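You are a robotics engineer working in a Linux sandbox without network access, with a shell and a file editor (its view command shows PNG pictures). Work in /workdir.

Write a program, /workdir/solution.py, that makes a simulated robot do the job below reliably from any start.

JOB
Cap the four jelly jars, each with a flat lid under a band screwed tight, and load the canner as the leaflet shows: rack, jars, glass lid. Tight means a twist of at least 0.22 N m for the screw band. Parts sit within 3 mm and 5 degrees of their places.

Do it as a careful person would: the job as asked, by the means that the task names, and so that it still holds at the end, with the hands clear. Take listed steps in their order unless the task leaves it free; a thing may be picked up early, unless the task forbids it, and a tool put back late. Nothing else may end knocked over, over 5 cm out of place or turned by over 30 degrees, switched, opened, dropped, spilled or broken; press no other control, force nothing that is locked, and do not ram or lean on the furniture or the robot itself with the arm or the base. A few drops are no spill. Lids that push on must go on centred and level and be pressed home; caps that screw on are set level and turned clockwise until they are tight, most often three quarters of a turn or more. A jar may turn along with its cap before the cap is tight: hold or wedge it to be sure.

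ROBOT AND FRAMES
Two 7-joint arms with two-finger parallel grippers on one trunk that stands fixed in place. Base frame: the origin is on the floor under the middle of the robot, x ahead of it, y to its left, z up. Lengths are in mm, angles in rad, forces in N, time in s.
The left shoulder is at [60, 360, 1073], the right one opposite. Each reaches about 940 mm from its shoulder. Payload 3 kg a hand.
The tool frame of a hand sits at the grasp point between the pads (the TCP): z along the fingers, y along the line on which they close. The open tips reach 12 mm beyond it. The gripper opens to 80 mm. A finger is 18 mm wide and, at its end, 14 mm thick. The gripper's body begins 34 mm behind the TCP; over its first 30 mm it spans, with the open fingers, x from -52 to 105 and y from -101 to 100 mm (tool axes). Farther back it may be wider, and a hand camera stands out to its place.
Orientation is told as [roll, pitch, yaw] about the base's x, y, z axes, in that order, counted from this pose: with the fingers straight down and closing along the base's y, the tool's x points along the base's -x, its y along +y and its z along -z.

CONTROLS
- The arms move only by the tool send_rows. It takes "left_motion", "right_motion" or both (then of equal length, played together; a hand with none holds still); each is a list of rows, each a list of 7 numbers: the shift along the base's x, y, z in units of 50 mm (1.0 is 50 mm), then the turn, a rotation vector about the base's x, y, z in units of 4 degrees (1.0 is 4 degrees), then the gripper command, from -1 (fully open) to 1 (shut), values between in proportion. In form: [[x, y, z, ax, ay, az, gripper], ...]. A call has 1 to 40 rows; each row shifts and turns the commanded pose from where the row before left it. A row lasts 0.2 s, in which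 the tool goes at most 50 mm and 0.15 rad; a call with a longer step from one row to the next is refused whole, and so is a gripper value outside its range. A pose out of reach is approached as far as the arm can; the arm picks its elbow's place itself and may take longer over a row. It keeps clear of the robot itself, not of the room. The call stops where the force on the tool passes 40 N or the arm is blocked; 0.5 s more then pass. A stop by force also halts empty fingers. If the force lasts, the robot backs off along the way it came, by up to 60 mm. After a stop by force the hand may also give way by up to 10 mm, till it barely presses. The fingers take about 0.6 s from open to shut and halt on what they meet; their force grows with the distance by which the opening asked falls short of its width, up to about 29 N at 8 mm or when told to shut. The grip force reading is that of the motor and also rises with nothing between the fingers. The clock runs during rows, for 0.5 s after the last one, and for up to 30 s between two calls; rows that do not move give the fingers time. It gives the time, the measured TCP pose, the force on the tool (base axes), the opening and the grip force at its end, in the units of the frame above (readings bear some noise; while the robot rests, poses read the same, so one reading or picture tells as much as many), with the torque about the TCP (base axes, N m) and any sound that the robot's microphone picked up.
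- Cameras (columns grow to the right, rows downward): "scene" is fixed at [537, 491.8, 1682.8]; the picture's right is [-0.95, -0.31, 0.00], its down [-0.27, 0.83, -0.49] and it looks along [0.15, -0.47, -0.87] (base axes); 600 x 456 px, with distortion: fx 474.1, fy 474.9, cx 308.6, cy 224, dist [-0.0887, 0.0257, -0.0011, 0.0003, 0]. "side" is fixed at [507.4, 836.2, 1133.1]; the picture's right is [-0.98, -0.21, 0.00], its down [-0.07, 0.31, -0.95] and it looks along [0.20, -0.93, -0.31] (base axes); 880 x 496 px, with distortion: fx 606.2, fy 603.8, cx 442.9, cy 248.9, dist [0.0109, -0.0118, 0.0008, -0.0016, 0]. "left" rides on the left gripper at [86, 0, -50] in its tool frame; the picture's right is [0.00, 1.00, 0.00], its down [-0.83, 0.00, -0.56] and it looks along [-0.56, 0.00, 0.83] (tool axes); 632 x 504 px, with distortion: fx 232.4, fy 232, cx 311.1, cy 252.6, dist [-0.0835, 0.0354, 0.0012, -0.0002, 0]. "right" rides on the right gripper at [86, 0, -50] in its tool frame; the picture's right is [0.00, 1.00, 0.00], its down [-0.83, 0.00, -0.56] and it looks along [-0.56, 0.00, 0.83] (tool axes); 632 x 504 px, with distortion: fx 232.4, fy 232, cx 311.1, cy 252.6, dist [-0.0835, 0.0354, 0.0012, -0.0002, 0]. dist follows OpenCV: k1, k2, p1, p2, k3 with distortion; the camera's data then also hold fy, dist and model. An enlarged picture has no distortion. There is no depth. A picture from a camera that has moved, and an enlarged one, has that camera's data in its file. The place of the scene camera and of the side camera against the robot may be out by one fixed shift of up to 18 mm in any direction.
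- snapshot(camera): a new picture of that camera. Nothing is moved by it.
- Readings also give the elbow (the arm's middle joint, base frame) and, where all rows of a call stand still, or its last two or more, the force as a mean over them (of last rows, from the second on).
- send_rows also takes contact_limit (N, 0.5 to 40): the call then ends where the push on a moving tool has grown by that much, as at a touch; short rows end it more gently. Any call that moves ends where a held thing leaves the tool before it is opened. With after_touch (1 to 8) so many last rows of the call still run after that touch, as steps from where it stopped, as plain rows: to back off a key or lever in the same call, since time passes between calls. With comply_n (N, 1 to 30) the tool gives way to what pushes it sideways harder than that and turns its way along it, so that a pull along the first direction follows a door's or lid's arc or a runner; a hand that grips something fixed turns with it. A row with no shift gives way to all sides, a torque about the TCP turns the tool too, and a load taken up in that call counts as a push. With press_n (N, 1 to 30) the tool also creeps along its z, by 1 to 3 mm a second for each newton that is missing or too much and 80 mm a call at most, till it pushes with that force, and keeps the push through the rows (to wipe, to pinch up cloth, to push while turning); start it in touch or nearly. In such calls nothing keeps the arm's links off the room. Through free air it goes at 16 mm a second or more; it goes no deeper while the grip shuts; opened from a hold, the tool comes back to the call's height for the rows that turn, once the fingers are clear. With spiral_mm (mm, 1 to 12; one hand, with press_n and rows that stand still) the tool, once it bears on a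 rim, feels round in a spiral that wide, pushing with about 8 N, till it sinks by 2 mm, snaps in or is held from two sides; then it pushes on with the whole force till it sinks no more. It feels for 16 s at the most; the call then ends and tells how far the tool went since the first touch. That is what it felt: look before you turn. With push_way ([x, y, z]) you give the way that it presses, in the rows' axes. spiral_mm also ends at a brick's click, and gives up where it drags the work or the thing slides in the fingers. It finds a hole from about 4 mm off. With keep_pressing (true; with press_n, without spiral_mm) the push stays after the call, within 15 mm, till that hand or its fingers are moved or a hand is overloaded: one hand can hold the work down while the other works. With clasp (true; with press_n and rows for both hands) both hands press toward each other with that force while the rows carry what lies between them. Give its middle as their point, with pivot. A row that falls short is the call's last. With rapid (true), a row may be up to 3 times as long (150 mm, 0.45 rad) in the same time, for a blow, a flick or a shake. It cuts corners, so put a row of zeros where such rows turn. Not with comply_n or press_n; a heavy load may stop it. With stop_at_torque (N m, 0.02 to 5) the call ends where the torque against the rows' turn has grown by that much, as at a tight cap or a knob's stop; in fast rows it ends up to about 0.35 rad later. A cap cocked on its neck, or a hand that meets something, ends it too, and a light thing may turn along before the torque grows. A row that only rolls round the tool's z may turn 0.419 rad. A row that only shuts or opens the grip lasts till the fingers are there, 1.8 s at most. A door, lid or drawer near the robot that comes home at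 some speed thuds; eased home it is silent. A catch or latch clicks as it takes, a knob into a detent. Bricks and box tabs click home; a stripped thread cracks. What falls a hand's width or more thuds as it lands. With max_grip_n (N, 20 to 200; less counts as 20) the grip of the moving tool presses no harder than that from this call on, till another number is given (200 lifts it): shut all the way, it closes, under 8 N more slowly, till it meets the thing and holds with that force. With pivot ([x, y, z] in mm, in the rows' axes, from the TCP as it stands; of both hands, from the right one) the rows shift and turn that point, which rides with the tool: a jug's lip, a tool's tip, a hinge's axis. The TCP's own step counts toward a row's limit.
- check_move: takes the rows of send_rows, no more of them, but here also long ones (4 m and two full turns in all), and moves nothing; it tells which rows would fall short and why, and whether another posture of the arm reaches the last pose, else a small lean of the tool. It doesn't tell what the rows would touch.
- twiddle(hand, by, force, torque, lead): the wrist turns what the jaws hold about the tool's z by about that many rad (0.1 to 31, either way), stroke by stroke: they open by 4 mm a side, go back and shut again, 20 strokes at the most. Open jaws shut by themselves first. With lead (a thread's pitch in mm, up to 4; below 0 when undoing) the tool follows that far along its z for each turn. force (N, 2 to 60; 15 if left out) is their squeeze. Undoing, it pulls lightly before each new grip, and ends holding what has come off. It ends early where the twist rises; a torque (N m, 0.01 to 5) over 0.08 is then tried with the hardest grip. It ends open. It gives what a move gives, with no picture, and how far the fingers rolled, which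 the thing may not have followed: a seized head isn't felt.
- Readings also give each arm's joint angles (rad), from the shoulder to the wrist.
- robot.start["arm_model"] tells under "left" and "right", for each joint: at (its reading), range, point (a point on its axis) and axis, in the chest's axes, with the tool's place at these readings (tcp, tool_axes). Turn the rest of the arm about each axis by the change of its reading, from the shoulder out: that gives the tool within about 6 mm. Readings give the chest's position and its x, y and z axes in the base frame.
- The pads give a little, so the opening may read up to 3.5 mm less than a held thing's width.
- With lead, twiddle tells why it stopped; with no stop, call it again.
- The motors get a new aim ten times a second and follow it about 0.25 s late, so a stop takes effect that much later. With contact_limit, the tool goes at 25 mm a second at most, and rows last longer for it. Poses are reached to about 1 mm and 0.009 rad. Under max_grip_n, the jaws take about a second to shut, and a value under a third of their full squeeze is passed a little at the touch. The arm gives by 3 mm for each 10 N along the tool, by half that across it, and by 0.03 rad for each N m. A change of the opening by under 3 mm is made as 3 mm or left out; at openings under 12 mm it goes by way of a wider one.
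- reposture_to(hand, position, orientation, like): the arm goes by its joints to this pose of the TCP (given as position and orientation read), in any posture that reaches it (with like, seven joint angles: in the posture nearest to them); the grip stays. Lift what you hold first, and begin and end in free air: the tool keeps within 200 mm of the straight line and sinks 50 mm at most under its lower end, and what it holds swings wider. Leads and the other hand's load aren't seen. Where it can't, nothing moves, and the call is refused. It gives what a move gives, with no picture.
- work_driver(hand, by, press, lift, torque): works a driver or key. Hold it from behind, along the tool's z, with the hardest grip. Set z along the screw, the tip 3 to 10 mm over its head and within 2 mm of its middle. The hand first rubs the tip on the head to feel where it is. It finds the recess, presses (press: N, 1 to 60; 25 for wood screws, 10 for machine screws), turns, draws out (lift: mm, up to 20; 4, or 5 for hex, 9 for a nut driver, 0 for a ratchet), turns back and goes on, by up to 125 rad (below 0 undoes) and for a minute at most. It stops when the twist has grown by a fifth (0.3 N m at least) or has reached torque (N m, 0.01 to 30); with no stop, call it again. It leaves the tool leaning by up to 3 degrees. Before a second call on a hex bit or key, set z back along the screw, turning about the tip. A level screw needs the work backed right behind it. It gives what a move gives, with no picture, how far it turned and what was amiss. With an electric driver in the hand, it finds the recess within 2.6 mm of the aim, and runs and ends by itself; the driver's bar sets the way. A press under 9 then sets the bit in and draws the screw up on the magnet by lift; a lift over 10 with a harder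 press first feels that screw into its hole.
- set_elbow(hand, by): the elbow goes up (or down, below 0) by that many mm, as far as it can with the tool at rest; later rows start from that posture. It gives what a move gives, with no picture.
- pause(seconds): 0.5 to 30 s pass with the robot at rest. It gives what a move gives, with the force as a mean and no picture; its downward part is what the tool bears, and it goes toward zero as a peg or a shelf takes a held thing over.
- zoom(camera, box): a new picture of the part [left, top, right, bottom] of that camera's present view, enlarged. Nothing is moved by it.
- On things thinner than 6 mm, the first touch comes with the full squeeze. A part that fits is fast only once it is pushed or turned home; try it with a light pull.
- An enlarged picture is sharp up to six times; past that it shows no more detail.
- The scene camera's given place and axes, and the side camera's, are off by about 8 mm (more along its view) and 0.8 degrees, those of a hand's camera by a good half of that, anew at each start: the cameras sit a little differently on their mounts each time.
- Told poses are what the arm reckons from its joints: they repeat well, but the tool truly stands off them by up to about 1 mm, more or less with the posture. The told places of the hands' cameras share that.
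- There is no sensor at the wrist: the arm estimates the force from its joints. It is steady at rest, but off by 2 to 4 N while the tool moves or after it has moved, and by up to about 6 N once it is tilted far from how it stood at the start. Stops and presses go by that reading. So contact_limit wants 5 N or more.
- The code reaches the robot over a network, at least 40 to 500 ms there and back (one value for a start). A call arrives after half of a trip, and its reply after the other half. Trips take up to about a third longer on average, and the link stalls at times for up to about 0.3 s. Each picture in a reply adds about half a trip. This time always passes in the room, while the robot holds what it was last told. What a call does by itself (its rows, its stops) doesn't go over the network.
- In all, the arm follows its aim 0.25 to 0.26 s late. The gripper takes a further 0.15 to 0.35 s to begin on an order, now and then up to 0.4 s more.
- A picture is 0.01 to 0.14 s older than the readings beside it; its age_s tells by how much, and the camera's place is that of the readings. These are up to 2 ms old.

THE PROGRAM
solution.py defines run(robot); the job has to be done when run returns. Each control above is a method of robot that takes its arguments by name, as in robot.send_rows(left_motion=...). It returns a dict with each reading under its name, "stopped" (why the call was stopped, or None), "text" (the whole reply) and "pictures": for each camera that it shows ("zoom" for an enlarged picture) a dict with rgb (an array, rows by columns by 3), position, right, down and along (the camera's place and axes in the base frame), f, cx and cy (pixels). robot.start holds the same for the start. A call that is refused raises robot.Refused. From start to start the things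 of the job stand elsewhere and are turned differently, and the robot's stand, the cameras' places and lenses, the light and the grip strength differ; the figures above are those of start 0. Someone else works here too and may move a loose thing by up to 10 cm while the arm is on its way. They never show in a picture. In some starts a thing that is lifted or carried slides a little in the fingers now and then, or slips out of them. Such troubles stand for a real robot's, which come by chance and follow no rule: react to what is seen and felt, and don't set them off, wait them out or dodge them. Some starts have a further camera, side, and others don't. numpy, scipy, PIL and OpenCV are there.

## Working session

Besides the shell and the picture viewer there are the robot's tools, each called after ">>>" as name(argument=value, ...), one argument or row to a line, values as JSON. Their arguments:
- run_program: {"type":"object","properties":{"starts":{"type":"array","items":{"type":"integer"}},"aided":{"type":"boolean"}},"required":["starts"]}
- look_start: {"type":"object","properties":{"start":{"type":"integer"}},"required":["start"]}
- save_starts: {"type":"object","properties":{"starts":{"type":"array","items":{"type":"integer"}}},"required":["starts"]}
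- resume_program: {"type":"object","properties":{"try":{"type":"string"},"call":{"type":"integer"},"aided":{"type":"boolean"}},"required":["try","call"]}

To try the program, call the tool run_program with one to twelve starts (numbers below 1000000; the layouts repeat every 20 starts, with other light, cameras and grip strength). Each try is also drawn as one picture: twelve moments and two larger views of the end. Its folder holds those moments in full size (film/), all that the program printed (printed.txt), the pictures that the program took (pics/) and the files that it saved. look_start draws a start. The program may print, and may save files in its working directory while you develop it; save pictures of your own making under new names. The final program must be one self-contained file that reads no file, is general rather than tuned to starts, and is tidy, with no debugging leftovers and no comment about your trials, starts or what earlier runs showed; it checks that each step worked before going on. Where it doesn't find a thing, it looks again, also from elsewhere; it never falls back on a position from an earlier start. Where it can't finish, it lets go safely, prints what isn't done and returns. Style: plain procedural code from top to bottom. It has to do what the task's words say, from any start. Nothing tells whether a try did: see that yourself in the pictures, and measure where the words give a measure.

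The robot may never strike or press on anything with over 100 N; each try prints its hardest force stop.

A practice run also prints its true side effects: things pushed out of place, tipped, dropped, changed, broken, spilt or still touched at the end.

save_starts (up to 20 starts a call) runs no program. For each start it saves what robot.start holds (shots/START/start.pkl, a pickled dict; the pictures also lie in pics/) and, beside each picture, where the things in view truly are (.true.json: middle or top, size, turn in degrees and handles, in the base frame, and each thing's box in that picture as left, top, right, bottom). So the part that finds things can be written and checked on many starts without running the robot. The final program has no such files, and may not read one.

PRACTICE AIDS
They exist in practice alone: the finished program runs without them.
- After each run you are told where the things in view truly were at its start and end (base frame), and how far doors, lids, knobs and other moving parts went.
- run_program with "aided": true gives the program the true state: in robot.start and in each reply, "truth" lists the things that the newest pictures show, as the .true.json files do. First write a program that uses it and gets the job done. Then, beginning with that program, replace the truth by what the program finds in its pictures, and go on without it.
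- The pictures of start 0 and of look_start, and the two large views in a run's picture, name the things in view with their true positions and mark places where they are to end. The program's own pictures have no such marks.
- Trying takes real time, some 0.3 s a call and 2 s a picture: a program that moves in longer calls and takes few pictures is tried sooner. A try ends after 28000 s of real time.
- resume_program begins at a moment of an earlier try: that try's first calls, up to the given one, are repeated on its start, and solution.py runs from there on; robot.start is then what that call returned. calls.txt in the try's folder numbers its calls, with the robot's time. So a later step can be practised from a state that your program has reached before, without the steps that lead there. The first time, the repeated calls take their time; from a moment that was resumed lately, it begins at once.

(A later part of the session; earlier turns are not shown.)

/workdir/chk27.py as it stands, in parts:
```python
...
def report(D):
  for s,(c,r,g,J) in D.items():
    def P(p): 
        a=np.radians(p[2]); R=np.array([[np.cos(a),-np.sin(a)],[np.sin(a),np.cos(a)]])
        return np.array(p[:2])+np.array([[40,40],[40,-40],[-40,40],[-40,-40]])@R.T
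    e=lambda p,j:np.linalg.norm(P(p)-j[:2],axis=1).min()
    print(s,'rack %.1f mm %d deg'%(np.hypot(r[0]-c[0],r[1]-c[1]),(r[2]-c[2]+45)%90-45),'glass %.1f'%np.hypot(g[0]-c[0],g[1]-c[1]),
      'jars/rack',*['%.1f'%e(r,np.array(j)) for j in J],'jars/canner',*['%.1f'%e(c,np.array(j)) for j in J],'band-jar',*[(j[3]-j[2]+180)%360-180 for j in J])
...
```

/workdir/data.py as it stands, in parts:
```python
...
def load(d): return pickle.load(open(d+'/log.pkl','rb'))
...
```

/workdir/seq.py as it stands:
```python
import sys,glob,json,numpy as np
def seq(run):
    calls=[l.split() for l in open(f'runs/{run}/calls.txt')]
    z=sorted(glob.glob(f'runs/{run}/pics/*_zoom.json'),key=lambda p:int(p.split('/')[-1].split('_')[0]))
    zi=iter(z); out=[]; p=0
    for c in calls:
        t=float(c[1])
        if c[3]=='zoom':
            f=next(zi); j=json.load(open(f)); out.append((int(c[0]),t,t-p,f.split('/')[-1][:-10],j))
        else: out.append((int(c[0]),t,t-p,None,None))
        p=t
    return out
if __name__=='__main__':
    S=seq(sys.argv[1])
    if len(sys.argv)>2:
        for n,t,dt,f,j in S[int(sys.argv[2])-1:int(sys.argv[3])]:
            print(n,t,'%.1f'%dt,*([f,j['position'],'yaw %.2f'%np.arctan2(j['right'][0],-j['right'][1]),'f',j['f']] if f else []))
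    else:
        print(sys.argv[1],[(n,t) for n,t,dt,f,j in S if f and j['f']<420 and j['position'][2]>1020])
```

>>> run_program(
  starts=[401,403,404,405,406,407,410,419,529,533,537,528],
  aided=false,
)

```text
start 401: the program ran to its end; ended at 1360 s after 714 calls; force stops 0; side effects: none; picture: runs/030_start401/film.png
truly, at the start (base frame, mm): enamel canner middle [685.0, -30.0, 800.0], turned 0.0 degrees; jar rack middle [665.0, -250.0, 792.0], turned -90.0 degrees; glass canner lid middle [840.0, -400.0, 771.0], turned -90.0 degrees; grape jelly jar middle [615.0, 159.0, 784.0], turned -88.0 degrees; flat jar lid middle [612.0, 242.0, 765.0], turned -88.0 degrees; grape jelly jar middle [695.0, 162.0, 784.0], turned -88.0 degrees; flat jar lid middle [692.0, 245.0, 765.0], turned -88.0 degrees; grape jelly jar middle [775.0, 165.0, 784.0], turned -88.0 degrees; flat jar lid middle [772.0, 248.0, 765.0], turned -88.0 degrees; grape jelly jar middle [855.0, 168.0, 784.0], turned -88.0 degrees; flat jar lid middle [852.0, 251.0, 765.0], turned -88.0 degrees; screw band middle [609.0, 324.0, 761.0], turned -88.0 degrees; screw band middle [689.0, 328.0, 761.0], turned -88.0 degrees; screw band middle [768.0, 331.0, 761.0], turned -88.0 degrees; screw band middle [848.0, 334.0, 761.0], turned -88.0 degrees; canning tray middle [732.0, 246.0, 756.0], turned -88.0 degrees
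truly, at the end (base frame, mm): enamel canner middle [685.0, -30.0, 800.0], turned 0.0 degrees; jar rack middle [686.0, -31.0, 796.0], turned -90.0 degrees; glass canner lid middle [686.0, -31.0, 864.0], turned -90.0 degrees; grape jelly jar middle [647.0, 9.0, 787.0], turned 17.0 degrees; flat jar lid middle [647.0, 10.0, 817.0], turned 17.0 degrees; grape jelly jar middle [646.0, -70.0, 787.0], turned -103.0 degrees; flat jar lid middle [646.0, -71.0, 817.0], turned -104.0 degrees; grape jelly jar middle [726.0, -71.0, 787.0], turned -121.0 degrees; flat jar lid middle [725.0, -71.0, 817.0], turned -121.0 degrees; grape jelly jar middle [726.0, 9.0, 787.0], turned -64.0 degrees; flat jar lid middle [725.0, 9.0, 817.0], turned -65.0 degrees; screw band middle [726.0, -71.0, 812.0], turned 143.0 degrees; screw band middle [647.0, 9.0, 812.0], turned -78.0 degrees; screw band middle [646.0, -70.0, 812.0], turned 159.0 degrees; screw band middle [726.0, 9.0, 812.0], turned -160.0 degrees; canning tray middle [732.0, 246.0, 756.0], turned -88.0 degrees
Done: the jars are capped and the canner is loaded.

start 403: the program ran to its end; ended at 1183 s after 722 calls; force stops 0; side effects: none; picture: runs/030_start403/film.png
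truly, at the start (base frame, mm): enamel canner middle [725.0, -17.0, 800.0], turned -3.0 degrees; jar rack middle [648.0, -267.0, 792.0], turned -91.0 degrees; glass canner lid middle [840.0, -400.0, 771.0], turned -90.0 degrees; grape jelly jar middle [625.0, 159.0, 784.0], turned -85.0 degrees; flat jar lid middle [617.0, 241.0, 765.0], turned -85.0 degrees; grape jelly jar middle [704.0, 166.0, 784.0], turned -85.0 degrees; flat jar lid middle [697.0, 249.0, 765.0], turned -85.0 degrees; grape jelly jar middle [784.0, 174.0, 784.0], turned -85.0 degrees; flat jar lid middle [776.0, 256.0, 765.0], turned -85.0 degrees; grape jelly jar middle [864.0, 181.0, 784.0], turned -85.0 degrees; flat jar lid middle [856.0, 264.0, 765.0], turned -85.0 degrees; screw band middle [609.0, 324.0, 761.0], turned -85.0 degrees; screw band middle [689.0, 331.0, 761.0], turned -85.0 degrees; screw band middle [768.0, 339.0, 761.0], turned -85.0 degrees; screw band middle [848.0, 347.0, 761.0], turned -85.0 degrees; canning tray middle [736.0, 253.0, 756.0], turned -85.0 degrees
truly, at the end (base frame, mm): enamel canner middle [725.0, -17.0, 800.0], turned -3.0 degrees; jar rack middle [725.0, -18.0, 796.0], turned -92.0 degrees; glass canner lid middle [725.0, -18.0, 864.0], turned -90.0 degrees; grape jelly jar middle [763.0, -58.0, 787.0], turned -61.0 degrees; flat jar lid middle [763.0, -59.0, 817.0], turned -62.0 degrees; grape jelly jar middle [687.0, 23.0, 787.0], turned -125.0 degrees; flat jar lid middle [684.0, -56.0, 817.0], turned -86.0 degrees; grape jelly jar middle [685.0, -56.0, 787.0], turned -86.0 degrees; flat jar lid middle [687.0, 24.0, 817.0], turned -125.0 degrees; grape jelly jar middle [768.0, 21.0, 787.0], turned -65.0 degrees; flat jar lid middle [768.0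, 21.0, 817.0], turned -64.0 degrees; screw band middle [768.0, 21.0, 812.0], turned -160.0 degrees; screw band middle [763.0, -58.0, 812.0], turned -156.0 degrees; screw band middle [687.0, 23.0, 812.0], turned 140.0 degrees; screw band middle [685.0, -56.0, 812.0], turned 178.0 degrees; canning tray middle [737.0, 253.0, 756.0], turned -85.0 degrees
Done: the jars are capped and the canner is loaded.

start 404: the program ran to its end; ended at 1370 s after 740 calls; force stops 0; side effects: none; picture: runs/030_start404/film.png
truly, at the start (base frame, mm): enamel canner middle [732.0, -36.0, 800.0], turned -1.0 degrees; jar rack middle [648.0, -265.0, 792.0], turned -87.0 degrees; glass canner lid middle [840.0, -400.0, 771.0], turned -90.0 degrees; grape jelly jar middle [618.0, 182.0, 784.0], turned -95.0 degrees; flat jar lid middle [626.0, 265.0, 765.0], turned -95.0 degrees; grape jelly jar middle [698.0, 175.0, 784.0], turned -95.0 degrees; flat jar lid middle [706.0, 257.0, 765.0], turned -95.0 degrees; grape jelly jar middle [778.0, 167.0, 784.0], turned -95.0 degrees; flat jar lid middle [786.0, 250.0, 765.0], turned -95.0 degrees; grape jelly jar middle [857.0, 159.0, 784.0], turned -95.0 degrees; flat jar lid middle [865.0, 242.0, 765.0], turned -95.0 degrees; screw band middle [634.0, 348.0, 761.0], turned -95.0 degrees; screw band middle [714.0, 340.0, 761.0], turned -95.0 degrees; screw band middle [793.0, 332.0, 761.0], turned -95.0 degrees; screw band middle [873.0, 325.0, 761.0], turned -95.0 degrees; canning tray middle [746.0, 254.0, 756.0], turned -95.0 degrees
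truly, at the end (base frame, mm): enamel canner middle [732.0, -36.0, 800.0], turned -1.0 degrees; jar rack middle [732.0, -37.0, 796.0], turned -90.0 degrees; glass canner lid middle [732.0, -36.0, 864.0], turned -90.0 degrees; grape jelly jar middle [771.0, -77.0, 787.0], turned -62.0 degrees; flat jar lid middle [772.0, -76.0, 817.0], turned -61.0 degrees; grape jelly jar middle [693.0, 4.0, 787.0], turned -128.0 degrees; flat jar lid middle [693.0, 3.0, 817.0], turned -129.0 degrees; grape jelly jar middle [691.0, -75.0, 787.0], turned -63.0 degrees; flat jar lid middle [692.0, -75.0, 817.0], turned -63.0 degrees; grape jelly jar middle [773.0, 3.0, 787.0], turned 85.0 degrees; flat jar lid middle [772.0, 3.0, 817.0], turned 83.0 degrees; screw band middle [691.0, -75.0, 812.0], turned -159.0 degrees; screw band middle [771.0, -77.0, 812.0], turned -156.0 degrees; screw band middle [693.0, 4.0, 812.0], turned 135.0 degrees; screw band middle [773.0, 3.0, 812.0], turned -10.0 degrees; canning tray middle [746.0, 253.0, 756.0], turned -96.0 degrees
Done: the jars are capped and the canner is loaded.

start 405: the program ran to its end; ended at 1332 s after 790 calls; force stops 0; side effects: none; picture: runs/030_start405/film.png
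truly, at the start (base frame, mm): enamel canner middle [694.0, -24.0, 800.0], turned 1.0 degrees; jar rack middle [653.0, -265.0, 792.0], turned -96.0 degrees; glass canner lid middle [840.0, -400.0, 771.0], turned -90.0 degrees; grape jelly jar middle [615.0, 159.0, 784.0], turned -91.0 degrees; flat jar lid middle [616.0, 242.0, 765.0], turned -91.0 degrees; grape jelly jar middle [695.0, 157.0, 784.0], turned -91.0 degrees; flat jar lid middle [696.0, 240.0, 765.0], turned -91.0 degrees; grape jelly jar middle [775.0, 156.0, 784.0], turned -91.0 degrees; flat jar lid middle [776.0, 239.0, 765.0], turned -91.0 degrees; grape jelly jar middle [855.0, 155.0, 784.0], turned -91.0 degrees; flat jar lid middle [856.0, 238.0, 765.0], turned -91.0 degrees; screw band middle [617.0, 325.0, 761.0], turned -91.0 degrees; screw band middle [697.0, 323.0, 761.0], turned -91.0 degrees; screw band middle [777.0, 322.0, 761.0], turned -91.0 degrees; screw band middle [857.0, 321.0, 761.0], turned -91.0 degrees; canning tray middle [736.0, 240.0, 756.0], turned -91.0 degrees
truly, at the end (base frame, mm): enamel canner middle [694.0, -24.0, 800.0], turned 1.0 degrees; jar rack middle [693.0, -24.0, 796.0], turned -89.0 degrees; glass canner lid middle [695.0, -23.0, 864.0], turned -90.0 degrees; grape jelly jar middle [654.0, 15.0, 787.0], turned 28.0 degrees; flat jar lid middle [654.0, 15.0, 817.0], turned 28.0 degrees; grape jelly jar middle [654.0, -64.0, 787.0], turned -110.0 degrees; flat jar lid middle [654.0, -65.0, 817.0], turned -110.0 degrees; grape jelly jar middle [733.0, 17.0, 787.0], turned -43.0 degrees; flat jar lid middle [734.0, 17.0, 817.0], turned -44.0 degrees; grape jelly jar middle [734.0, -63.0, 787.0], turned 81.0 degrees; flat jar lid middle [734.0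, -63.0, 817.0], turned 83.0 degrees; screw band middle [733.0, 17.0, 812.0], turned -138.0 degrees; screw band middle [654.0, 15.0, 812.0], turned -67.0 degrees; screw band middle [654.0, -64.0, 812.0], turned 155.0 degrees; screw band middle [734.0, -63.0, 812.0], turned -12.0 degrees; canning tray middle [736.0, 240.0, 756.0], turned -91.0 degrees
Setback: the band has moved.
Done: the jars are capped and the canner is loaded.

start 406: the program ran to its end; ended at 1309 s after 806 calls; force stops 0; side effects: none; picture: runs/030_start406/film.png
truly, at the start (base frame, mm): enamel canner middle [720.0, -33.0, 800.0], turned 2.0 degrees; jar rack middle [657.0, -260.0, 792.0], turned -91.0 degrees; glass canner lid middle [840.0, -400.0, 771.0], turned -90.0 degrees; grape jelly jar middle [620.0, 147.0, 784.0], turned -89.0 degrees; flat jar lid middle [619.0, 230.0, 765.0], turned -89.0 degrees; grape jelly jar middle [700.0, 148.0, 784.0], turned -89.0 degrees; flat jar lid middle [699.0, 231.0, 765.0], turned -89.0 degrees; grape jelly jar middle [780.0, 149.0, 784.0], turned -89.0 degrees; flat jar lid middle [779.0, 232.0, 765.0], turned -89.0 degrees; grape jelly jar middle [860.0, 150.0, 784.0], turned -89.0 degrees; flat jar lid middle [859.0, 233.0, 765.0], turned -89.0 degrees; screw band middle [618.0, 313.0, 761.0], turned -89.0 degrees; screw band middle [698.0, 314.0, 761.0], turned -89.0 degrees; screw band middle [778.0, 315.0, 761.0], turned -89.0 degrees; screw band middle [858.0, 316.0, 761.0], turned -89.0 degrees; canning tray middle [739.0, 231.0, 756.0], turned -89.0 degrees
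truly, at the end (base frame, mm): enamel canner middle [720.0, -33.0, 800.0], turned 2.0 degrees; jar rack middle [719.0, -33.0, 796.0], turned -88.0 degrees; glass canner lid middle [721.0, -32.0, 864.0], turned -90.0 degrees; grape jelly jar middle [760.0, -71.0, 787.0], turned -60.0 degrees; flat jar lid middle [759.0, -70.0, 817.0], turned -61.0 degrees; grape jelly jar middle [677.0, 7.0, 787.0], turned -140.0 degrees; flat jar lid middle [678.0, 7.0, 817.0], turned -141.0 degrees; grape jelly jar middle [757.0, 7.0, 787.0], turned -145.0 degrees; flat jar lid middle [757.0, 7.0, 817.0], turned -145.0 degrees; grape jelly jar middle [680.0, -75.0, 787.0], turned -71.0 degrees; flat jar lid middle [680.0, -75.0, 817.0], turned -73.0 degrees; screw band middle [757.0, 7.0, 812.0], turned -159.0 degrees; screw band middle [760.0, -71.0, 812.0], turned -157.0 degrees; screw band middle [677.0, 7.0, 812.0], turned 123.0 degrees; screw band middle [680.0, -75.0, 812.0], turned -167.0 degrees; canning tray middle [739.0, 231.0, 756.0], turned -89.0 degrees
Setback: the band did not go over the jar's neck.
Done: the jars are capped and the canner is loaded.

start 407: the program ran to its end; ended at 1319 s after 779 calls; force stops 0; side effects: none; picture: runs/030_start407/film.png
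truly, at the start (base frame, mm): enamel canner middle [734.0, 3.0, 800.0], turned -3.0 degrees; jar rack middle [657.0, -250.0, 792.0], turned -92.0 degrees; glass canner lid middle [844.0, -399.0, 771.0], turned -89.0 degrees; grape jelly jar middle [632.0, 173.0, 784.0], turned -90.0 degrees; flat jar lid middle [632.0, 256.0, 765.0], turned -90.0 degrees; grape jelly jar middle [712.0, 174.0, 784.0], turned -90.0 degrees; flat jar lid middle [712.0, 257.0, 765.0], turned -90.0 degrees; grape jelly jar middle [792.0, 174.0, 784.0], turned -90.0 degrees; flat jar lid middle [792.0, 257.0, 765.0], turned -90.0 degrees; grape jelly jar middle [872.0, 174.0, 784.0], turned -90.0 degrees; flat jar lid middle [872.0, 257.0, 765.0], turned -90.0 degrees; screw band middle [631.0, 339.0, 761.0], turned -90.0 degrees; screw band middle [711.0, 340.0, 761.0], turned -90.0 degrees; screw band middle [791.0, 340.0, 761.0], turned -90.0 degrees; screw band middle [871.0, 340.0, 761.0], turned -90.0 degrees
truly, at the end (base frame, mm): enamel canner middle [734.0, 3.0, 800.0], turned -3.0 degrees; jar rack middle [734.0, 3.0, 796.0], turned -93.0 degrees; glass canner lid middle [735.0, 3.0, 864.0], turned -89.0 degrees; grape jelly jar middle [773.0, -40.0, 787.0], turned -54.0 degrees; flat jar lid middle [772.0, -40.0, 817.0], turned -55.0 degrees; grape jelly jar middle [696.0, 44.0, 787.0], turned -60.0 degrees; flat jar lid middle [695.0, 44.0, 817.0], turned -61.0 degrees; grape jelly jar middle [692.0, -36.0, 787.0], turned -69.0 degrees; flat jar lid middle [692.0, -36.0, 817.0], turned -70.0 degrees; grape jelly jar middle [777.0, 39.0, 787.0], turned -77.0 degrees; flat jar lid middle [777.0, 39.0, 817.0], turned -97.0 degrees; screw band middle [692.0, -36.0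, 812.0], turned -160.0 degrees; screw band middle [773.0, -40.0, 812.0], turned -148.0 degrees; screw band middle [696.0, 44.0, 812.0], turned -156.0 degrees; screw band middle [777.0, 39.0, 812.0], turned 167.0 degrees; canning tray middle [752.0, 257.0, 756.0], turned -90.0 degrees
Setback: the left arm was stopped in row 4 (left hand): the held thing left the tool; the commanded pose is now the measured one.
Done: the jars are capped and the canner is loaded.

start 410: the program ran to its end; ended at 1282 s after 758 calls; force stops 0; side effects: none; picture: runs/030_start410/film.png
truly, at the start (base frame, mm): enamel canner middle [737.0, -25.0, 800.0], turned -6.0 degrees; jar rack middle [650.0, -256.0, 792.0], turned -92.0 degrees; glass canner lid middle [840.0, -400.0, 771.0], turned -90.0 degrees; grape jelly jar middle [609.0, 170.0, 784.0], turned -92.0 degrees; flat jar lid middle [612.0, 253.0, 765.0], turned -92.0 degrees; grape jelly jar middle [689.0, 168.0, 784.0], turned -92.0 degrees; flat jar lid middle [692.0, 251.0, 765.0], turned -92.0 degrees; grape jelly jar middle [769.0, 165.0, 784.0], turned -92.0 degrees; flat jar lid middle [772.0, 248.0, 765.0], turned -92.0 degrees; grape jelly jar middle [849.0, 163.0, 784.0], turned -92.0 degrees; flat jar lid middle [851.0, 246.0, 765.0], turned -92.0 degrees; screw band middle [614.0, 336.0, 761.0], turned -92.0 degrees; screw band middle [694.0, 334.0, 761.0], turned -92.0 degrees; screw band middle [774.0, 331.0, 761.0], turned -92.0 degrees; screw band middle [854.0, 329.0, 761.0], turned -92.0 degrees; canning tray middle [732.0, 249.0, 756.0], turned -92.0 degrees
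truly, at the end (base frame, mm): enamel canner middle [737.0, -25.0, 800.0], turned -6.0 degrees; jar rack middle [737.0, -25.0, 796.0], turned -96.0 degrees; glass canner lid middle [738.0, -26.0, 864.0], turned -90.0 degrees; grape jelly jar middle [772.0, -69.0, 787.0], turned -72.0 degrees; flat jar lid middle [772.0, -69.0, 817.0], turned -71.0 degrees; grape jelly jar middle [702.0, 19.0, 787.0], turned 14.0 degrees; flat jar lid middle [702.0, 19.0, 817.0], turned 14.0 degrees; grape jelly jar middle [694.0, -60.0, 787.0], turned -99.0 degrees; flat jar lid middle [693.0, -60.0, 817.0], turned -100.0 degrees; grape jelly jar middle [782.0, 10.0, 787.0], turned 85.0 degrees; flat jar lid middle [782.0, 10.0, 817.0], turned 85.0 degrees; screw band middle [694.0, -60.0, 812.0], turned 165.0 degrees; screw band middle [772.0, -69.0, 812.0], turned -166.0 degrees; screw band middle [702.0, 19.0, 812.0], turned -80.0 degrees; screw band middle [782.0, 10.0, 812.0], turned -10.0 degrees; canning tray middle [732.0, 249.0, 756.0], turned -92.0 degrees
Setback: the capped jar did not come along.
Done: the jars are capped and the canner is loaded.

start 419: the program ran to its end; ended at 1251 s after 763 calls; force stops 0; side effects: none; picture: runs/030_start419/film.png
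truly, at the start (base frame, mm): enamel canner middle [732.0, -26.0, 800.0], turned 1.0 degrees; jar rack middle [654.0, -247.0, 792.0], turned -93.0 degrees; glass canner lid middle [840.0, -400.0, 771.0], turned -90.0 degrees; grape jelly jar middle [631.0, 151.0, 784.0], turned -90.0 degrees; flat jar lid middle [631.0, 234.0, 765.0], turned -90.0 degrees; grape jelly jar middle [711.0, 152.0, 784.0], turned -90.0 degrees; flat jar lid middle [711.0, 235.0, 765.0], turned -90.0 degrees; grape jelly jar middle [791.0, 152.0, 784.0], turned -90.0 degrees; flat jar lid middle [791.0, 235.0, 765.0], turned -90.0 degrees; grape jelly jar middle [871.0, 152.0, 784.0], turned -90.0 degrees; flat jar lid middle [871.0, 235.0, 765.0], turned -90.0 degrees; screw band middle [631.0, 317.0, 761.0], turned -90.0 degrees; screw band middle [711.0, 318.0, 761.0], turned -90.0 degrees; screw band middle [791.0, 318.0, 761.0], turned -90.0 degrees; screw band middle [871.0, 318.0, 761.0], turned -90.0 degrees; canning tray middle [751.0, 235.0, 756.0], turned -90.0 degrees
truly, at the end (base frame, mm): enamel canner middle [732.0, -26.0, 800.0], turned 1.0 degrees; jar rack middle [732.0, -26.0, 796.0], turned -90.0 degrees; glass canner lid middle [732.0, -26.0, 864.0], turned -90.0 degrees; grape jelly jar middle [771.0, -66.0, 787.0], turned -57.0 degrees; flat jar lid middle [771.0, -66.0, 817.0], turned -49.0 degrees; grape jelly jar middle [693.0, 13.0, 787.0], turned -141.0 degrees; flat jar lid middle [693.0, 13.0, 817.0], turned -141.0 degrees; grape jelly jar middle [771.0, 14.0, 787.0], turned -54.0 degrees; flat jar lid middle [771.0, 15.0, 817.0], turned -53.0 degrees; grape jelly jar middle [692.0, -65.0, 787.0], turned -83.0 degrees; flat jar lid middle [692.0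, -66.0, 817.0], turned -80.0 degrees; screw band middle [771.0, 14.0, 812.0], turned -149.0 degrees; screw band middle [771.0, -66.0, 812.0], turned -151.0 degrees; screw band middle [693.0, 13.0, 812.0], turned 124.0 degrees; screw band middle [692.0, -65.0, 812.0], turned -176.0 degrees; canning tray middle [751.0, 235.0, 756.0], turned -90.0 degrees
Setback: the band has moved.
Done: the jars are capped and the canner is loaded.

start 529: the program ran to its end; ended at 1208 s after 723 calls; force stops 0; side effects: none; picture: runs/030_start529/film.png
truly, at the start (base frame, mm): enamel canner middle [727.0, -23.0, 800.0], turned 0.0 degrees; jar rack middle [650.0, -252.0, 792.0], turned -86.0 degrees; glass canner lid middle [840.0, -400.0, 771.0], turned -90.0 degrees; grape jelly jar middle [614.0, 181.0, 784.0], turned -92.0 degrees; flat jar lid middle [617.0, 263.0, 765.0], turned -92.0 degrees; grape jelly jar middle [694.0, 177.0, 784.0], turned -92.0 degrees; flat jar lid middle [697.0, 260.0, 765.0], turned -92.0 degrees; grape jelly jar middle [774.0, 174.0, 784.0], turned -92.0 degrees; flat jar lid middle [777.0, 257.0, 765.0], turned -92.0 degrees; grape jelly jar middle [854.0, 171.0, 784.0], turned -92.0 degrees; flat jar lid middle [857.0, 254.0, 765.0], turned -92.0 degrees; screw band middle [620.0, 346.0, 761.0], turned -92.0 degrees; screw band middle [700.0, 343.0, 761.0], turned -92.0 degrees; screw band middle [780.0, 340.0, 761.0], turned -92.0 degrees; screw band middle [860.0, 337.0, 761.0], turned -92.0 degrees; canning tray middle [737.0, 259.0, 756.0], turned -92.0 degrees
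truly, at the end (base frame, mm): enamel canner middle [727.0, -23.0, 800.0], turned 0.0 degrees; jar rack middle [728.0, -23.0, 796.0], turned -90.0 degrees; glass canner lid middle [727.0, -23.0, 864.0], turned -90.0 degrees; grape jelly jar middle [766.0, -63.0, 787.0], turned -61.0 degrees; flat jar lid middle [688.0, -62.0, 817.0], turned -86.0 degrees; grape jelly jar middle [687.0, 18.0, 787.0], turned -147.0 degrees; flat jar lid middle [767.0, -64.0, 817.0], turned -61.0 degrees; grape jelly jar middle [687.0, -62.0, 787.0], turned -86.0 degrees; flat jar lid middle [688.0, 17.0, 817.0], turned -148.0 degrees; grape jelly jar middle [767.0, 18.0, 787.0], turned -70.0 degrees; flat jar lid middle [768.0, 18.0, 817.0], turned -73.0 degrees; screw band middle [687.0, -62.0, 812.0], turned 179.0 degrees; screw band middle [766.0, -63.0, 812.0], turned -157.0 degrees; screw band middle [687.0, 18.0, 812.0], turned 117.0 degrees; screw band middle [767.0, 18.0, 812.0], turned -167.0 degrees; canning tray middle [737.0, 259.0, 756.0], turned -92.0 degrees
Done: the jars are capped and the canner is loaded.

start 533: the program ran to its end; ended at 2239 s after 1327 calls; force stops 0; side effects: none; picture: runs/030_start533/film.png
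truly, at the start (base frame, mm): enamel canner middle [773.0, -20.0, 800.0], turned 4.0 degrees; jar rack middle [654.0, -271.0, 792.0], turned -88.0 degrees; glass canner lid middle [840.0, -400.0, 771.0], turned -90.0 degrees; grape jelly jar middle [623.0, 167.0, 784.0], turned -88.0 degrees; flat jar lid middle [621.0, 250.0, 765.0], turned -88.0 degrees; grape jelly jar middle [703.0, 170.0, 784.0], turned -88.0 degrees; flat jar lid middle [700.0, 252.0, 765.0], turned -88.0 degrees; grape jelly jar middle [783.0, 172.0, 784.0], turned -88.0 degrees; flat jar lid middle [780.0, 255.0, 765.0], turned -88.0 degrees; grape jelly jar middle [863.0, 175.0, 784.0], turned -88.0 degrees; flat jar lid middle [860.0, 258.0, 765.0], turned -88.0 degrees; screw band middle [618.0, 333.0, 761.0], turned -88.0 degrees; screw band middle [698.0, 335.0, 761.0], turned -88.0 degrees; screw band middle [778.0, 338.0, 761.0], turned -88.0 degrees; screw band middle [857.0, 341.0, 761.0], turned -88.0 degrees; canning tray middle [740.0, 254.0, 756.0], turned -88.0 degrees
truly, at the end (base frame, mm): enamel canner middle [773.0, -20.0, 800.0], turned 4.0 degrees; jar rack middle [772.0, -20.0, 796.0], turned -87.0 degrees; glass canner lid middle [840.0, -400.0, 771.0], turned -90.0 degrees; grape jelly jar middle [815.0, -58.0, 787.0], turned 174.0 degrees; flat jar lid middle [814.0, -58.0, 817.0], turned 173.0 degrees; grape jelly jar middle [620.0, -24.0, 778.0], turned 82.0 degrees; flat jar lid middle [591.0, -20.0, 778.0], turned 82.0 degrees; grape jelly jar middle [810.0, 23.0, 787.0], turned -101.0 degrees; flat jar lid middle [809.0, 23.0, 817.0], turned -102.0 degrees; grape jelly jar middle [736.0, -62.0, 787.0], turned -19.0 degrees; flat jar lid middle [736.0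, -62.0, 817.0], turned -20.0 degrees; screw band middle [810.0, 23.0, 812.0], turned 163.0 degrees; screw band middle [815.0, -58.0, 812.0], turned 74.0 degrees; screw band middle [595.0, -21.0, 778.0], turned 82.0 degrees; screw band middle [736.0, -62.0, 812.0], turned -114.0 degrees; canning tray middle [739.0, 259.0, 756.0], turned -89.0 degrees
Setback: the left arm was stopped in row 7 (left hand): the held thing left the tool; the commanded pose is now the measured one.
Setback: not all four jars are in the rack.
Setback: not all four jars are in the rack.
Setback: not all four jars are in the rack.
Setback: not all four jars are in the rack.
Setback: not all four jars are in the rack.
Setback: not all four jars are in the rack.
Setback: not all four jars are in the rack.
Setback: not all four jars are in the rack.
Setback: not all four jars are in the rack.
Setback: not all four jars are in the rack.
Setback: not all four jars are in the rack.
Not done: loading the jars, putting the glass lid on, clearing the hands.

start 537: the program ran to its end; ended at 1488 s after 789 calls; force stops 0; side effects: none; picture: runs/030_start537/film.png
truly, at the start (base frame, mm): enamel canner middle [740.0, -31.0, 800.0], turned -1.0 degrees; jar rack middle [645.0, -277.0, 792.0], turned -90.0 degrees; glass canner lid middle [840.0, -400.0, 771.0], turned -90.0 degrees; grape jelly jar middle [625.0, 170.0, 784.0], turned -92.0 degrees; flat jar lid middle [629.0, 253.0, 765.0], turned -92.0 degrees; grape jelly jar middle [705.0, 167.0, 784.0], turned -92.0 degrees; flat jar lid middle [709.0, 250.0, 765.0], turned -92.0 degrees; grape jelly jar middle [785.0, 163.0, 784.0], turned -92.0 degrees; flat jar lid middle [789.0, 246.0, 765.0], turned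 -92.0 degrees; grape jelly jar middle [865.0, 160.0, 784.0], turned -92.0 degrees; flat jar lid middle [868.0, 243.0, 765.0], turned -92.0 degrees; screw band middle [632.0, 336.0, 761.0], turned -92.0 degrees; screw band middle [712.0, 332.0, 761.0], turned -92.0 degrees; screw band middle [792.0, 329.0, 761.0], turned -92.0 degrees; screw band middle [872.0, 326.0, 761.0], turned -92.0 degrees; canning tray middle [749.0, 248.0, 756.0], turned -92.0 degrees
truly, at the end (base frame, mm): enamel canner middle [740.0, -31.0, 800.0], turned -1.0 degrees; jar rack middle [740.0, -31.0, 796.0], turned -91.0 degrees; glass canner lid middle [740.0, -30.0, 864.0], turned -90.0 degrees; grape jelly jar middle [780.0, -71.0, 787.0], turned -57.0 degrees; flat jar lid middle [780.0, -70.0, 817.0], turned -59.0 degrees; grape jelly jar middle [700.0, 10.0, 787.0], turned -131.0 degrees; flat jar lid middle [699.0, 10.0, 817.0], turned -131.0 degrees; grape jelly jar middle [700.0, -70.0, 787.0], turned -86.0 degrees; flat jar lid middle [699.0, -70.0, 817.0], turned -86.0 degrees; grape jelly jar middle [781.0, 8.0, 787.0], turned -66.0 degrees; flat jar lid middle [781.0, 8.0, 817.0], turned -66.0 degrees; screw band middle [700.0, -70.0, 812.0], turned 179.0 degrees; screw band middle [780.0, -71.0, 812.0], turned -153.0 degrees; screw band middle [700.0, 10.0, 812.0], turned 133.0 degrees; screw band middle [781.0, 8.0, 812.0], turned -161.0 degrees; canning tray middle [749.0, 248.0, 756.0], turned -92.0 degrees
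Setback: the left arm was stopped in row 4 (left hand): the held thing left the tool; the commanded pose is now the measured one.
Done: the jars are capped and the canner is loaded.

start 528: the program ran to its end; ended at 1530 s after 787 calls; force stops 0; side effects: none; picture: runs/030_start528/film.png
truly, at the start (base frame, mm): enamel canner middle [763.0, -15.0, 800.0], turned -2.0 degrees; jar rack middle [656.0, -275.0, 792.0], turned -88.0 degrees; glass canner lid middle [840.0, -400.0, 771.0], turned -90.0 degrees; grape jelly jar middle [618.0, 164.0, 784.0], turned -91.0 degrees; flat jar lid middle [619.0, 247.0, 765.0], turned -91.0 degrees; grape jelly jar middle [698.0, 163.0, 784.0], turned -91.0 degrees; flat jar lid middle [699.0, 246.0, 765.0], turned -91.0 degrees; grape jelly jar middle [778.0, 161.0, 784.0], turned -91.0 degrees; flat jar lid middle [779.0, 244.0, 765.0], turned -91.0 degrees; grape jelly jar middle [858.0, 159.0, 784.0], turned -91.0 degrees; flat jar lid middle [859.0, 242.0, 765.0], turned -91.0 degrees; screw band middle [621.0, 330.0, 761.0], turned -91.0 degrees; screw band middle [701.0, 328.0, 761.0], turned -91.0 degrees; screw band middle [781.0, 327.0, 761.0], turned -91.0 degrees; screw band middle [861.0, 325.0, 761.0], turned -91.0 degrees; canning tray middle [739.0, 245.0, 756.0], turned -91.0 degrees
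truly, at the end (base frame, mm): enamel canner middle [763.0, -15.0, 800.0], turned -2.0 degrees; jar rack middle [763.0, -14.0, 796.0], turned -91.0 degrees; glass canner lid middle [764.0, -14.0, 864.0], turned -91.0 degrees; grape jelly jar middle [803.0, -55.0, 787.0], turned 143.0 degrees; flat jar lid middle [802.0, -55.0, 817.0], turned 142.0 degrees; grape jelly jar middle [725.0, 26.0, 787.0], turned 11.0 degrees; flat jar lid middle [724.0, 27.0, 817.0], turned 10.0 degrees; grape jelly jar middle [722.0, -53.0, 787.0], turned -61.0 degrees; flat jar lid middle [722.0, -53.0, 817.0], turned -61.0 degrees; grape jelly jar middle [803.0, 25.0, 787.0], turned 64.0 degrees; flat jar lid middle [803.0, 25.0, 817.0], turned 58.0 degrees; screw band middle [722.0, -53.0, 812.0], turned -157.0 degrees; screw band middle [803.0, -55.0, 812.0], turned 43.0 degrees; screw band middle [725.0, 26.0, 812.0], turned -84.0 degrees; screw band middle [803.0, 25.0, 812.0], turned -36.0 degrees; canning tray middle [740.0, 245.0, 756.0], turned -91.0 degrees
truly, parts that move: spray bottle trigger turns from 0 (shut) to 20 (open) degrees: -0 at the start, -0 to -0 on the way, -0 at the end
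Setback: the left arm was stopped in row 5 (left hand): the held thing left the tool; the commanded pose is now the measured one.
Setback: the glass lid has moved.
Done: the jars are capped and the canner is loaded.
```

```bash
cd /workdir && cat > chk30.py <<'E'
from chk27 import report
report({
401:((685,-30,0),(686,-31,-90),(686,-31),[(647,9,17,-78),(646,-70,-103,159),(726,-71,-121,143),(726,9,-64,-160)]),
403:((725,-17,-3),(725,-18,-92),(725,-18),[(763,-58,-61,-156),(687,23,-125,140),(685,-56,-86,178),(768,21,-65,-160)]),
404:((732,-36,-1),(732,-37,-90),(732,-36),[(771,-77,-62,-156),(693,4,-128,135),(691,-75,-63,-159),(773,3,85,-10)]),
405:((694,-24,1),(693,-24,-89),(695,-23),[(654,15,28,-67),(654,-64,-110,155),(733,17,-43,-138),(734,-63,81,-12)]),
406:((720,-33,2),(719,-33,-88),(721,-32),[(760,-71,-60,-157),(677,7,-140,123),(757,7,-145,-159),(680,-75,-71,-167)]),
407:((734,3,-3),(734,3,-93),(735,3),[(773,-40,-54,-148),(696,44,-60,-156),(692,-36,-69,-160),(777,39,-77,167)]),
410:((737,-25,-6),(737,-25,-96),(738,-26),[(772,-69,-72,-166),(702,19,14,-80),(694,-60,-99,165),(782,10,85,-10)]),
419:((732,-26,1),(732,-26,-90),(732,-26),[(771,-66,-57,-151),(693,13,-141,124),(771,14,-54,-149),(692,-65,-83,-176)]),
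529:((727,-23,0),(728,-23,-90),(727,-23),[(766,-63,-61,-157),(687,18,-147,117),(687,-62,-86,179),(767,18,-70,-167)]),
537:((740,-31,-1),(740,-31,-91),(740,-30),[(780,-71,-57,-153),(700,10,-131,133),(700,-70,-86,179),(781,8,-66,-161)]),
528:((763,-15,-2),(763,-14,-91),(764,-14),[(803,-55,143,43),(725,26,11,-84),(722,-53,-61,-157),(803,25,64,-36)]),
})
E
python3 chk30.py; python3 seq.py 030_start533 | cut -c1-900
```

```text
401 rack 1.4 mm 0 deg glass 1.4 jars/rack 1.0 1.0 0.0 0.0 jars/canner 2.2 1.0 1.4 1.4 band-jar -95 -98 -96 -96
403 rack 1.0 mm 1 deg glass 1.0 jars/rack 1.5 0.7 1.5 1.7 jars/canner 1.0 2.0 2.3 1.0 band-jar -95 -95 -96 -95
404 rack 1.0 mm 1 deg glass 0.0 jars/rack 1.0 1.4 2.2 1.0 jars/canner 0.4 0.8 0.4 0.4 band-jar -94 -97 -96 -95
405 rack 1.0 mm 0 deg glass 1.4 jars/rack 1.7 0.8 0.8 0.4 jars/canner 0.8 1.0 0.4 0.8 band-jar -95 -95 -95 -93
406 rack 1.0 mm 0 deg glass 1.4 jars/rack 0.7 1.6 1.5 0.8 jars/canner 1.5 2.2 2.1 1.6 band-jar -97 -97 -14 -96
407 rack 0.0 mm 0 deg glass 1.0 jars/rack 1.5 1.0 1.1 2.1 jars/canner 1.5 1.0 1.1 2.1 band-jar -94 -96 -91 -116
410 rack 0.0 mm 0 deg glass 1.4 jars/rack 0.6 0.6 1.1 1.2 jars/canner 0.6 0.6 1.1 1.2 band-jar -94 -94 -96 -95
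419 rack 0.0 mm -1 deg glass 0.0 jars/rack 1.0 1.4 1.0 1.0 jars/canner 1.8 1.7 0.8 1.8 band-jar -94 -95 -95 -93
529 rack 1.0 mm 0 deg glass 0.0 jars/rack 2.0 1.4 1.4 1.4 jars/canner 1.0 1.0 1.0 1.0 band-jar -96 -96 -95 -97
537 rack 0.0 mm 0 deg glass 1.0 jars/rack 1.0 0.8 0.8 0.4 jars/canner 1.0 0.8 0.8 0.4 band-jar -96 -96 -95 -95
528 rack 1.0 mm 1 deg glass 1.4 jars/rack 0.8 1.5 0.4 0.8 jars/canner 2.0 0.7 0.7 2.0 band-jar -100 -95 -96 -100
030_start533 [(3, 5.3), (11, 20.2), (19, 34.8), (21, 39.8), (23, 43.9), (25, 47.1), (27, 50.1), (124, 211.5), (256, 426.1), (385, 634.3), (533, 872.3), (562, 924.3), (576, 956.1), (578, 962.6), (580, 967.4), (602, 1004.1), (604, 1008.4), (608, 1014.0), (635, 1064.4), (661, 1105.2), (687, 1145.9), (709, 1178.4), (711, 1182.1), (713, 1187.4), (715, 1191.0), (717, 1195.1), (719, 1198.3), (721, 1201.3), (723, 1210.6), (725, 1211.8), (728, 1220.3), (730, 1223.1), (732, 1226.3), (738, 1242.9), (740, 1246.0), (742, 1249.0), (744, 1257.7), (746, 1258.9), (768, 1284.5), (770, 1287.7), (772, 1291.6), (774, 1296.1), (776, 1299.3), (778, 1302.2), (780, 1310.7), (782, 1311.9), (784, 1319.6), (786, 1322.4), (788, 1325.6), (792, 1334.8), (794, 1341.2), (796, 1344.4), (798, 1347.3), (800, 1355.0), (802, 1356.2), (824, 1381.9), (826, 1384.6), (828, 1388.3), (830, 1392.5), (832, 1395.7), (834, 1398.6), (8
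```

View /workdir/runs/030_start533/film.png

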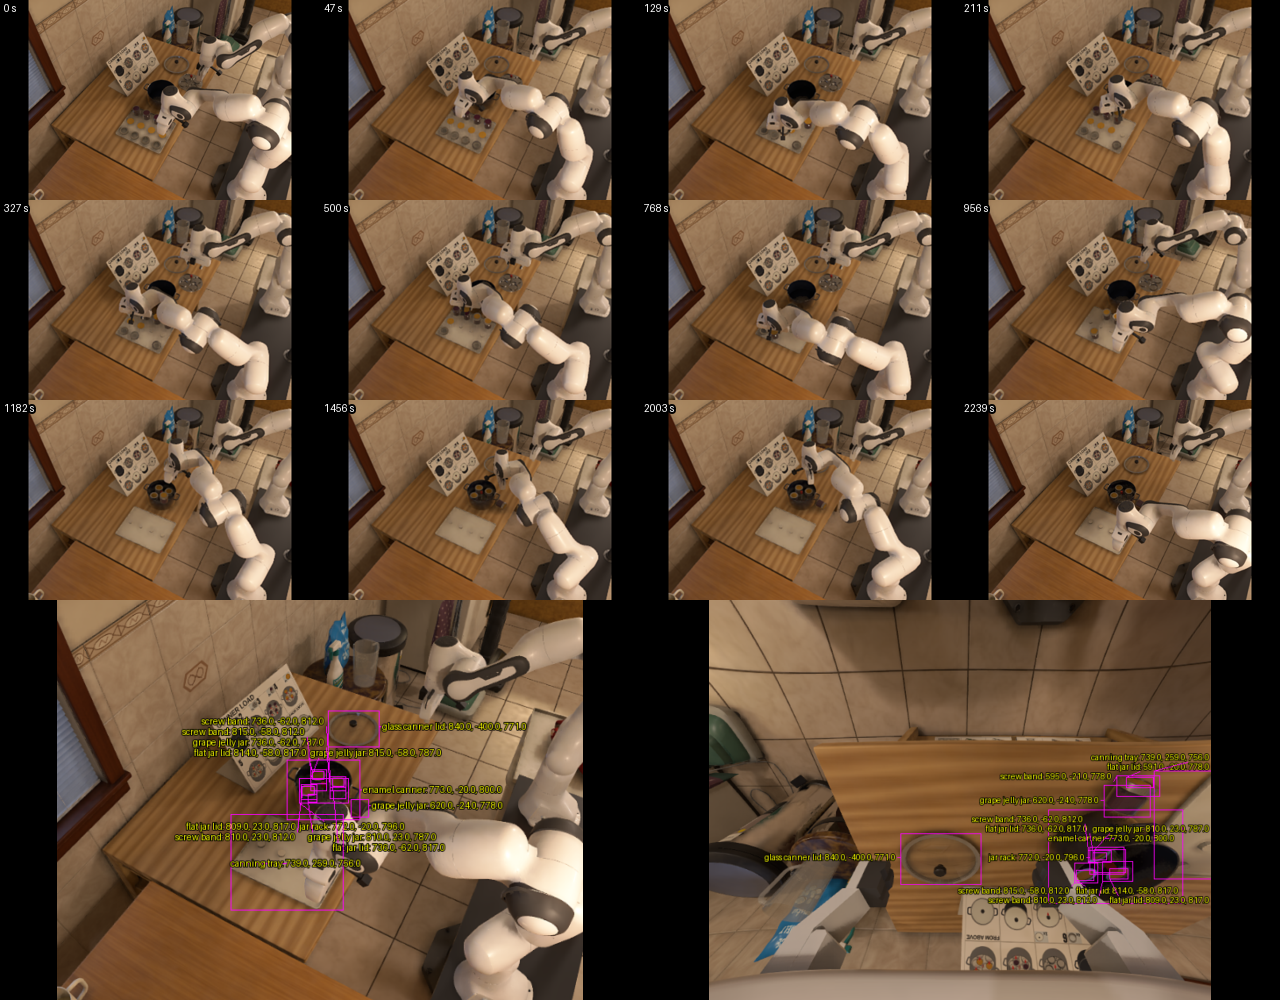

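```bash
cd /workdir && python3 seq.py 030_start533 688 724 | grep -v '^[0-9]* [0-9.]* [0-9.]*$' ; python3 seq.py 030_start533 697 708 | tr '\n' ';'; echo; python3 seq.py 030_start406; python3 - <<'E'
import json,glob
f=sorted(glob.glob('shots/0/**/*scene*.true.json',recursive=True))[0]
t=json.load(open(f)); t=t['things'] if isinstance(t,dict) else t
seen=set()
for x in t:
    if x['name'] not in seen: seen.add(x['name']); print({k:v for k,v in x.items() if k not in('box',)})
E
cat mont.py; cat dev.py
```

```text
689 1148.0 0.1 748 [806.2, -28.3, 1037.8] yaw -0.25 f 477.5
691 1150.8 0.1 750 [714.4, 165.5, 937.2] yaw -0.25 f 479.5
694 1154.1 0.1 753 [786.4, 146.0, 910.6] yaw -0.26 f 835.7
709 1178.4 0.1 768 [642.7, -14.7, 1080.0] yaw 3.11 f 340.7
711 1182.1 0.1 771 [589.6, -15.3, 1080.4] yaw 3.11 f 236.4
713 1187.4 0.1 773 [652.0, -15.8, 1061.2] yaw 3.11 f 354.2
715 1191.0 0.1 775 [610.2, 257.5, 1080.5] yaw 3.11 f 240.0
717 1195.1 0.1 777 [714.4, 140.7, 1038.8] yaw -1.84 f 227.2
719 1198.3 0.1 779 [629.4, 254.1, 1039.0] yaw 3.11 f 227.1
721 1201.3 0.1 781 [713.0, 361.1, 1038.8] yaw 1.85 f 227.1
723 1210.6 0.1 783 [803.1, 4.0, 1021.8] yaw 0.66 f 415.8
697 1158.6 1.2;698 1160.3 1.7;699 1161.7 1.4;700 1163.5 1.8;701 1165.5 2.0;702 1166.3 0.8;703 1167.9 1.6;704 1168.9 1.0;705 1169.7 0.8;706 1170.7 1.0;707 1171.7 1.0;708 1178.3 6.6;
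030_start406 [(3, 5.7), (11, 20.5), (19, 34.6), (21, 39.6), (23, 43.7), (25, 46.8), (27, 49.6), (350, 553.2), (352, 556.5), (354, 561.7), (356, 564.8), (358, 570.3), (360, 573.4), (362, 576.2), (627, 1019.5), (641, 1051.2), (643, 1056.7), (645, 1059.5), (667, 1094.9), (669, 1097.7), (673, 1103.1), (700, 1146.2), (726, 1183.8), (752, 1222.4), (779, 1264.4), (781, 1268.1), (783, 1271.4), (805, 1304.8)]
{'name': 'enamel canner', 'centre': [697.0, -32.0, 800.0], 'size': [273.0, 204.0, 100.0], 'yaw': 3.0, 'tilt': 0, 'foot_top_z': [750.0, 850.0]}
{'name': 'jar rack', 'centre': [650.0, -278.0, 792.0], 'size': [188.0, 188.0, 84.0], 'yaw': -89.0, 'tilt': 0, 'foot_top_z': [750.0, 834.0]}
{'name': 'glass canner lid', 'centre': [840.0, -400.0, 771.0], 'size': [210.0, 210.0, 43.0], 'yaw': -90.0, 'tilt': 0, 'foot_top_z': [750.0, 793.0]}
{'name': 'grape jelly jar', 'centre': [619.0, 172.0, 784.0], 'size': [56.0, 56.0, 60.0], 'yaw': -92.0, 'tilt': 0, 'foot_top_z': [754.0, 814.0]}
{'name': 'flat jar lid', 'centre': [621.0, 255.0, 765.0], 'size': [49.0, 49.0, 3.0], 'yaw': -92.0, 'tilt': 0, 'foot_top_z': [763.0, 766.0]}
{'name': 'screw band', 'centre': [624.0, 338.0, 761.0], 'size': [56.0, 56.0, 14.0], 'yaw': -92.0, 'tilt': 0, 'foot_top_z': [754.0, 768.0]}
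{'name': 'canning tray', 'centre': [741.0, 251.0, 756.0], 'size': [255.0, 330.0, 13.0], 'yaw': -92.0, 'tilt': 0, 'foot_top_z': [750.0, 763.0]}
import sys,cv2,numpy as np
out=sys.argv[1]; n=int(sys.argv[2]); fs=sys.argv[3:]
W=min(632,1900//n); H=int(W*0.66)
T=[]
for f in fs:
    i=cv2.imread(f); k=min(W/i.shape[1],H/i.shape[0]); i=cv2.resize(i,None,fx=k,fy=k,interpolation=cv2.INTER_AREA)[:H,:W]
    t=np.zeros((H,W,3),np.uint8); t[:i.shape[0],:i.shape[1]]=i; cv2.putText(t,f.split('/')[-1][:-4],(3,14),0,0.5,(0,255,0),1); T.append(t)
while len(T)%n: T.append(np.zeros((H,W,3),np.uint8))
cv2.imwrite(out,np.vstack([np.hstack(T[i:i+n]) for i in range(0,len(T),n)]))
import sys; sys.path.insert(0,'/workdir')
from data import *
np.set_printoptions(suppress=True,linewidth=170,precision=2)
exec(open('/workdir/src/a_motion.py').read()+open('/workdir/src/b_vision.py').read()+open('/workdir/src/c_things.py').read()+open('/workdir/src/d_plan.py').read())
def pic(l):
    p=dict(l['pic']); p['axes']=np.c_[p['right'],p['down'],p['along']]; p['position']=np.array(p['position'],float); p['shades']={}; return p
def truth(l,name): return sorted([np.array([*t['centre'][:2],t['foot_top_z'][1],np.radians(t['yaw']),0,0]) for t in l['truth'] if t['name']==name],key=lambda p:p[0])
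def overlay(p,items,k=1):
    im=cv2.resize(np.ascontiguousarray(p['rgb']),None,fx=k,fy=k,interpolation=cv2.INTER_CUBIC)
    for outline,pose in items:
        for u,v in pixels(p,placed(outline,pose)[0]):
            cv2.circle(im,(int((u+.5)*k*16-8),int((v+.5)*k*16-8)),14,(0,255,0),-1,cv2.LINE_AA,4)
    return im
```

```bash
cd /workdir && P=runs/030_start533/pics; python3 mont.py v/m.png 3 $P/771_zoom.png $P/773_zoom.png $P/775_zoom.png $P/777_zoom.png $P/781_zoom.png $P/783_zoom.png; python3 seq.py 030_start406 310 395 | grep -v '^[0-9]* [0-9.]* [0-9.]*$' | cut -c1-70
```

```text
317 505.6 0.1 361 [779.8, 156.7, 932.0] yaw 1.86 f 539.2
319 508.6 0.2 363 [616.2, 322.4, 923.6] yaw 1.85 f 639.0
322 514.6 0.0 367 [673.0, 374.9, 857.1] yaw 0.87 f 962.0
331 528.0 0.0 376 [837.1, 210.1, 907.4] yaw 0.87 f 723.1
335 532.9 0.0 380 [838.4, 212.0, 905.9] yaw 0.87 f 730.5
336 534.0 1.1 381 [838.4, 212.0, 906.0] yaw 0.87 f 1071.8
341 540.2 0.1 386 [838.7, 212.3, 908.6] yaw 0.87 f 1102.6
350 553.2 0.1 396 [594.8, -27.8, 1077.9] yaw 3.11 f 350.6
352 556.5 0.0 398 [593.1, -16.5, 1076.7] yaw 3.12 f 263.4
354 561.7 0.1 400 [612.6, 232.7, 1076.5] yaw 3.12 f 268.1
356 564.8 0.0 402 [613.0, 234.4, 1076.3] yaw 3.11 f 269.1
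358 570.3 0.0 404 [705.4, 119.3, 1029.1] yaw -1.85 f 244.2
360 573.4 0.1 407 [623.3, 231.4, 1029.7] yaw 3.12 f 242.7
362 576.2 0.0 409 [704.2, 336.3, 1029.5] yaw 1.86 f 245.7
365 587.2 0.0 412 [559.0, 373.6, 849.6] yaw 2.34 f 730.5
369 594.5 0.1 416 [561.3, 371.5, 854.5] yaw 2.34 f 729.3
377 608.5 0.0 425 [781.3, 157.9, 931.5] yaw 1.86 f 541.7
380 614.4 0.1 428 [705.1, 120.8, 902.1] yaw -2.84 f 1041.8
392 632.1 0.1 440 [781.0, 154.3, 932.1] yaw 1.86 f 541.7
394 634.8 0.1 442 [616.8, 321.3, 924.0] yaw 1.86 f 642.5
```

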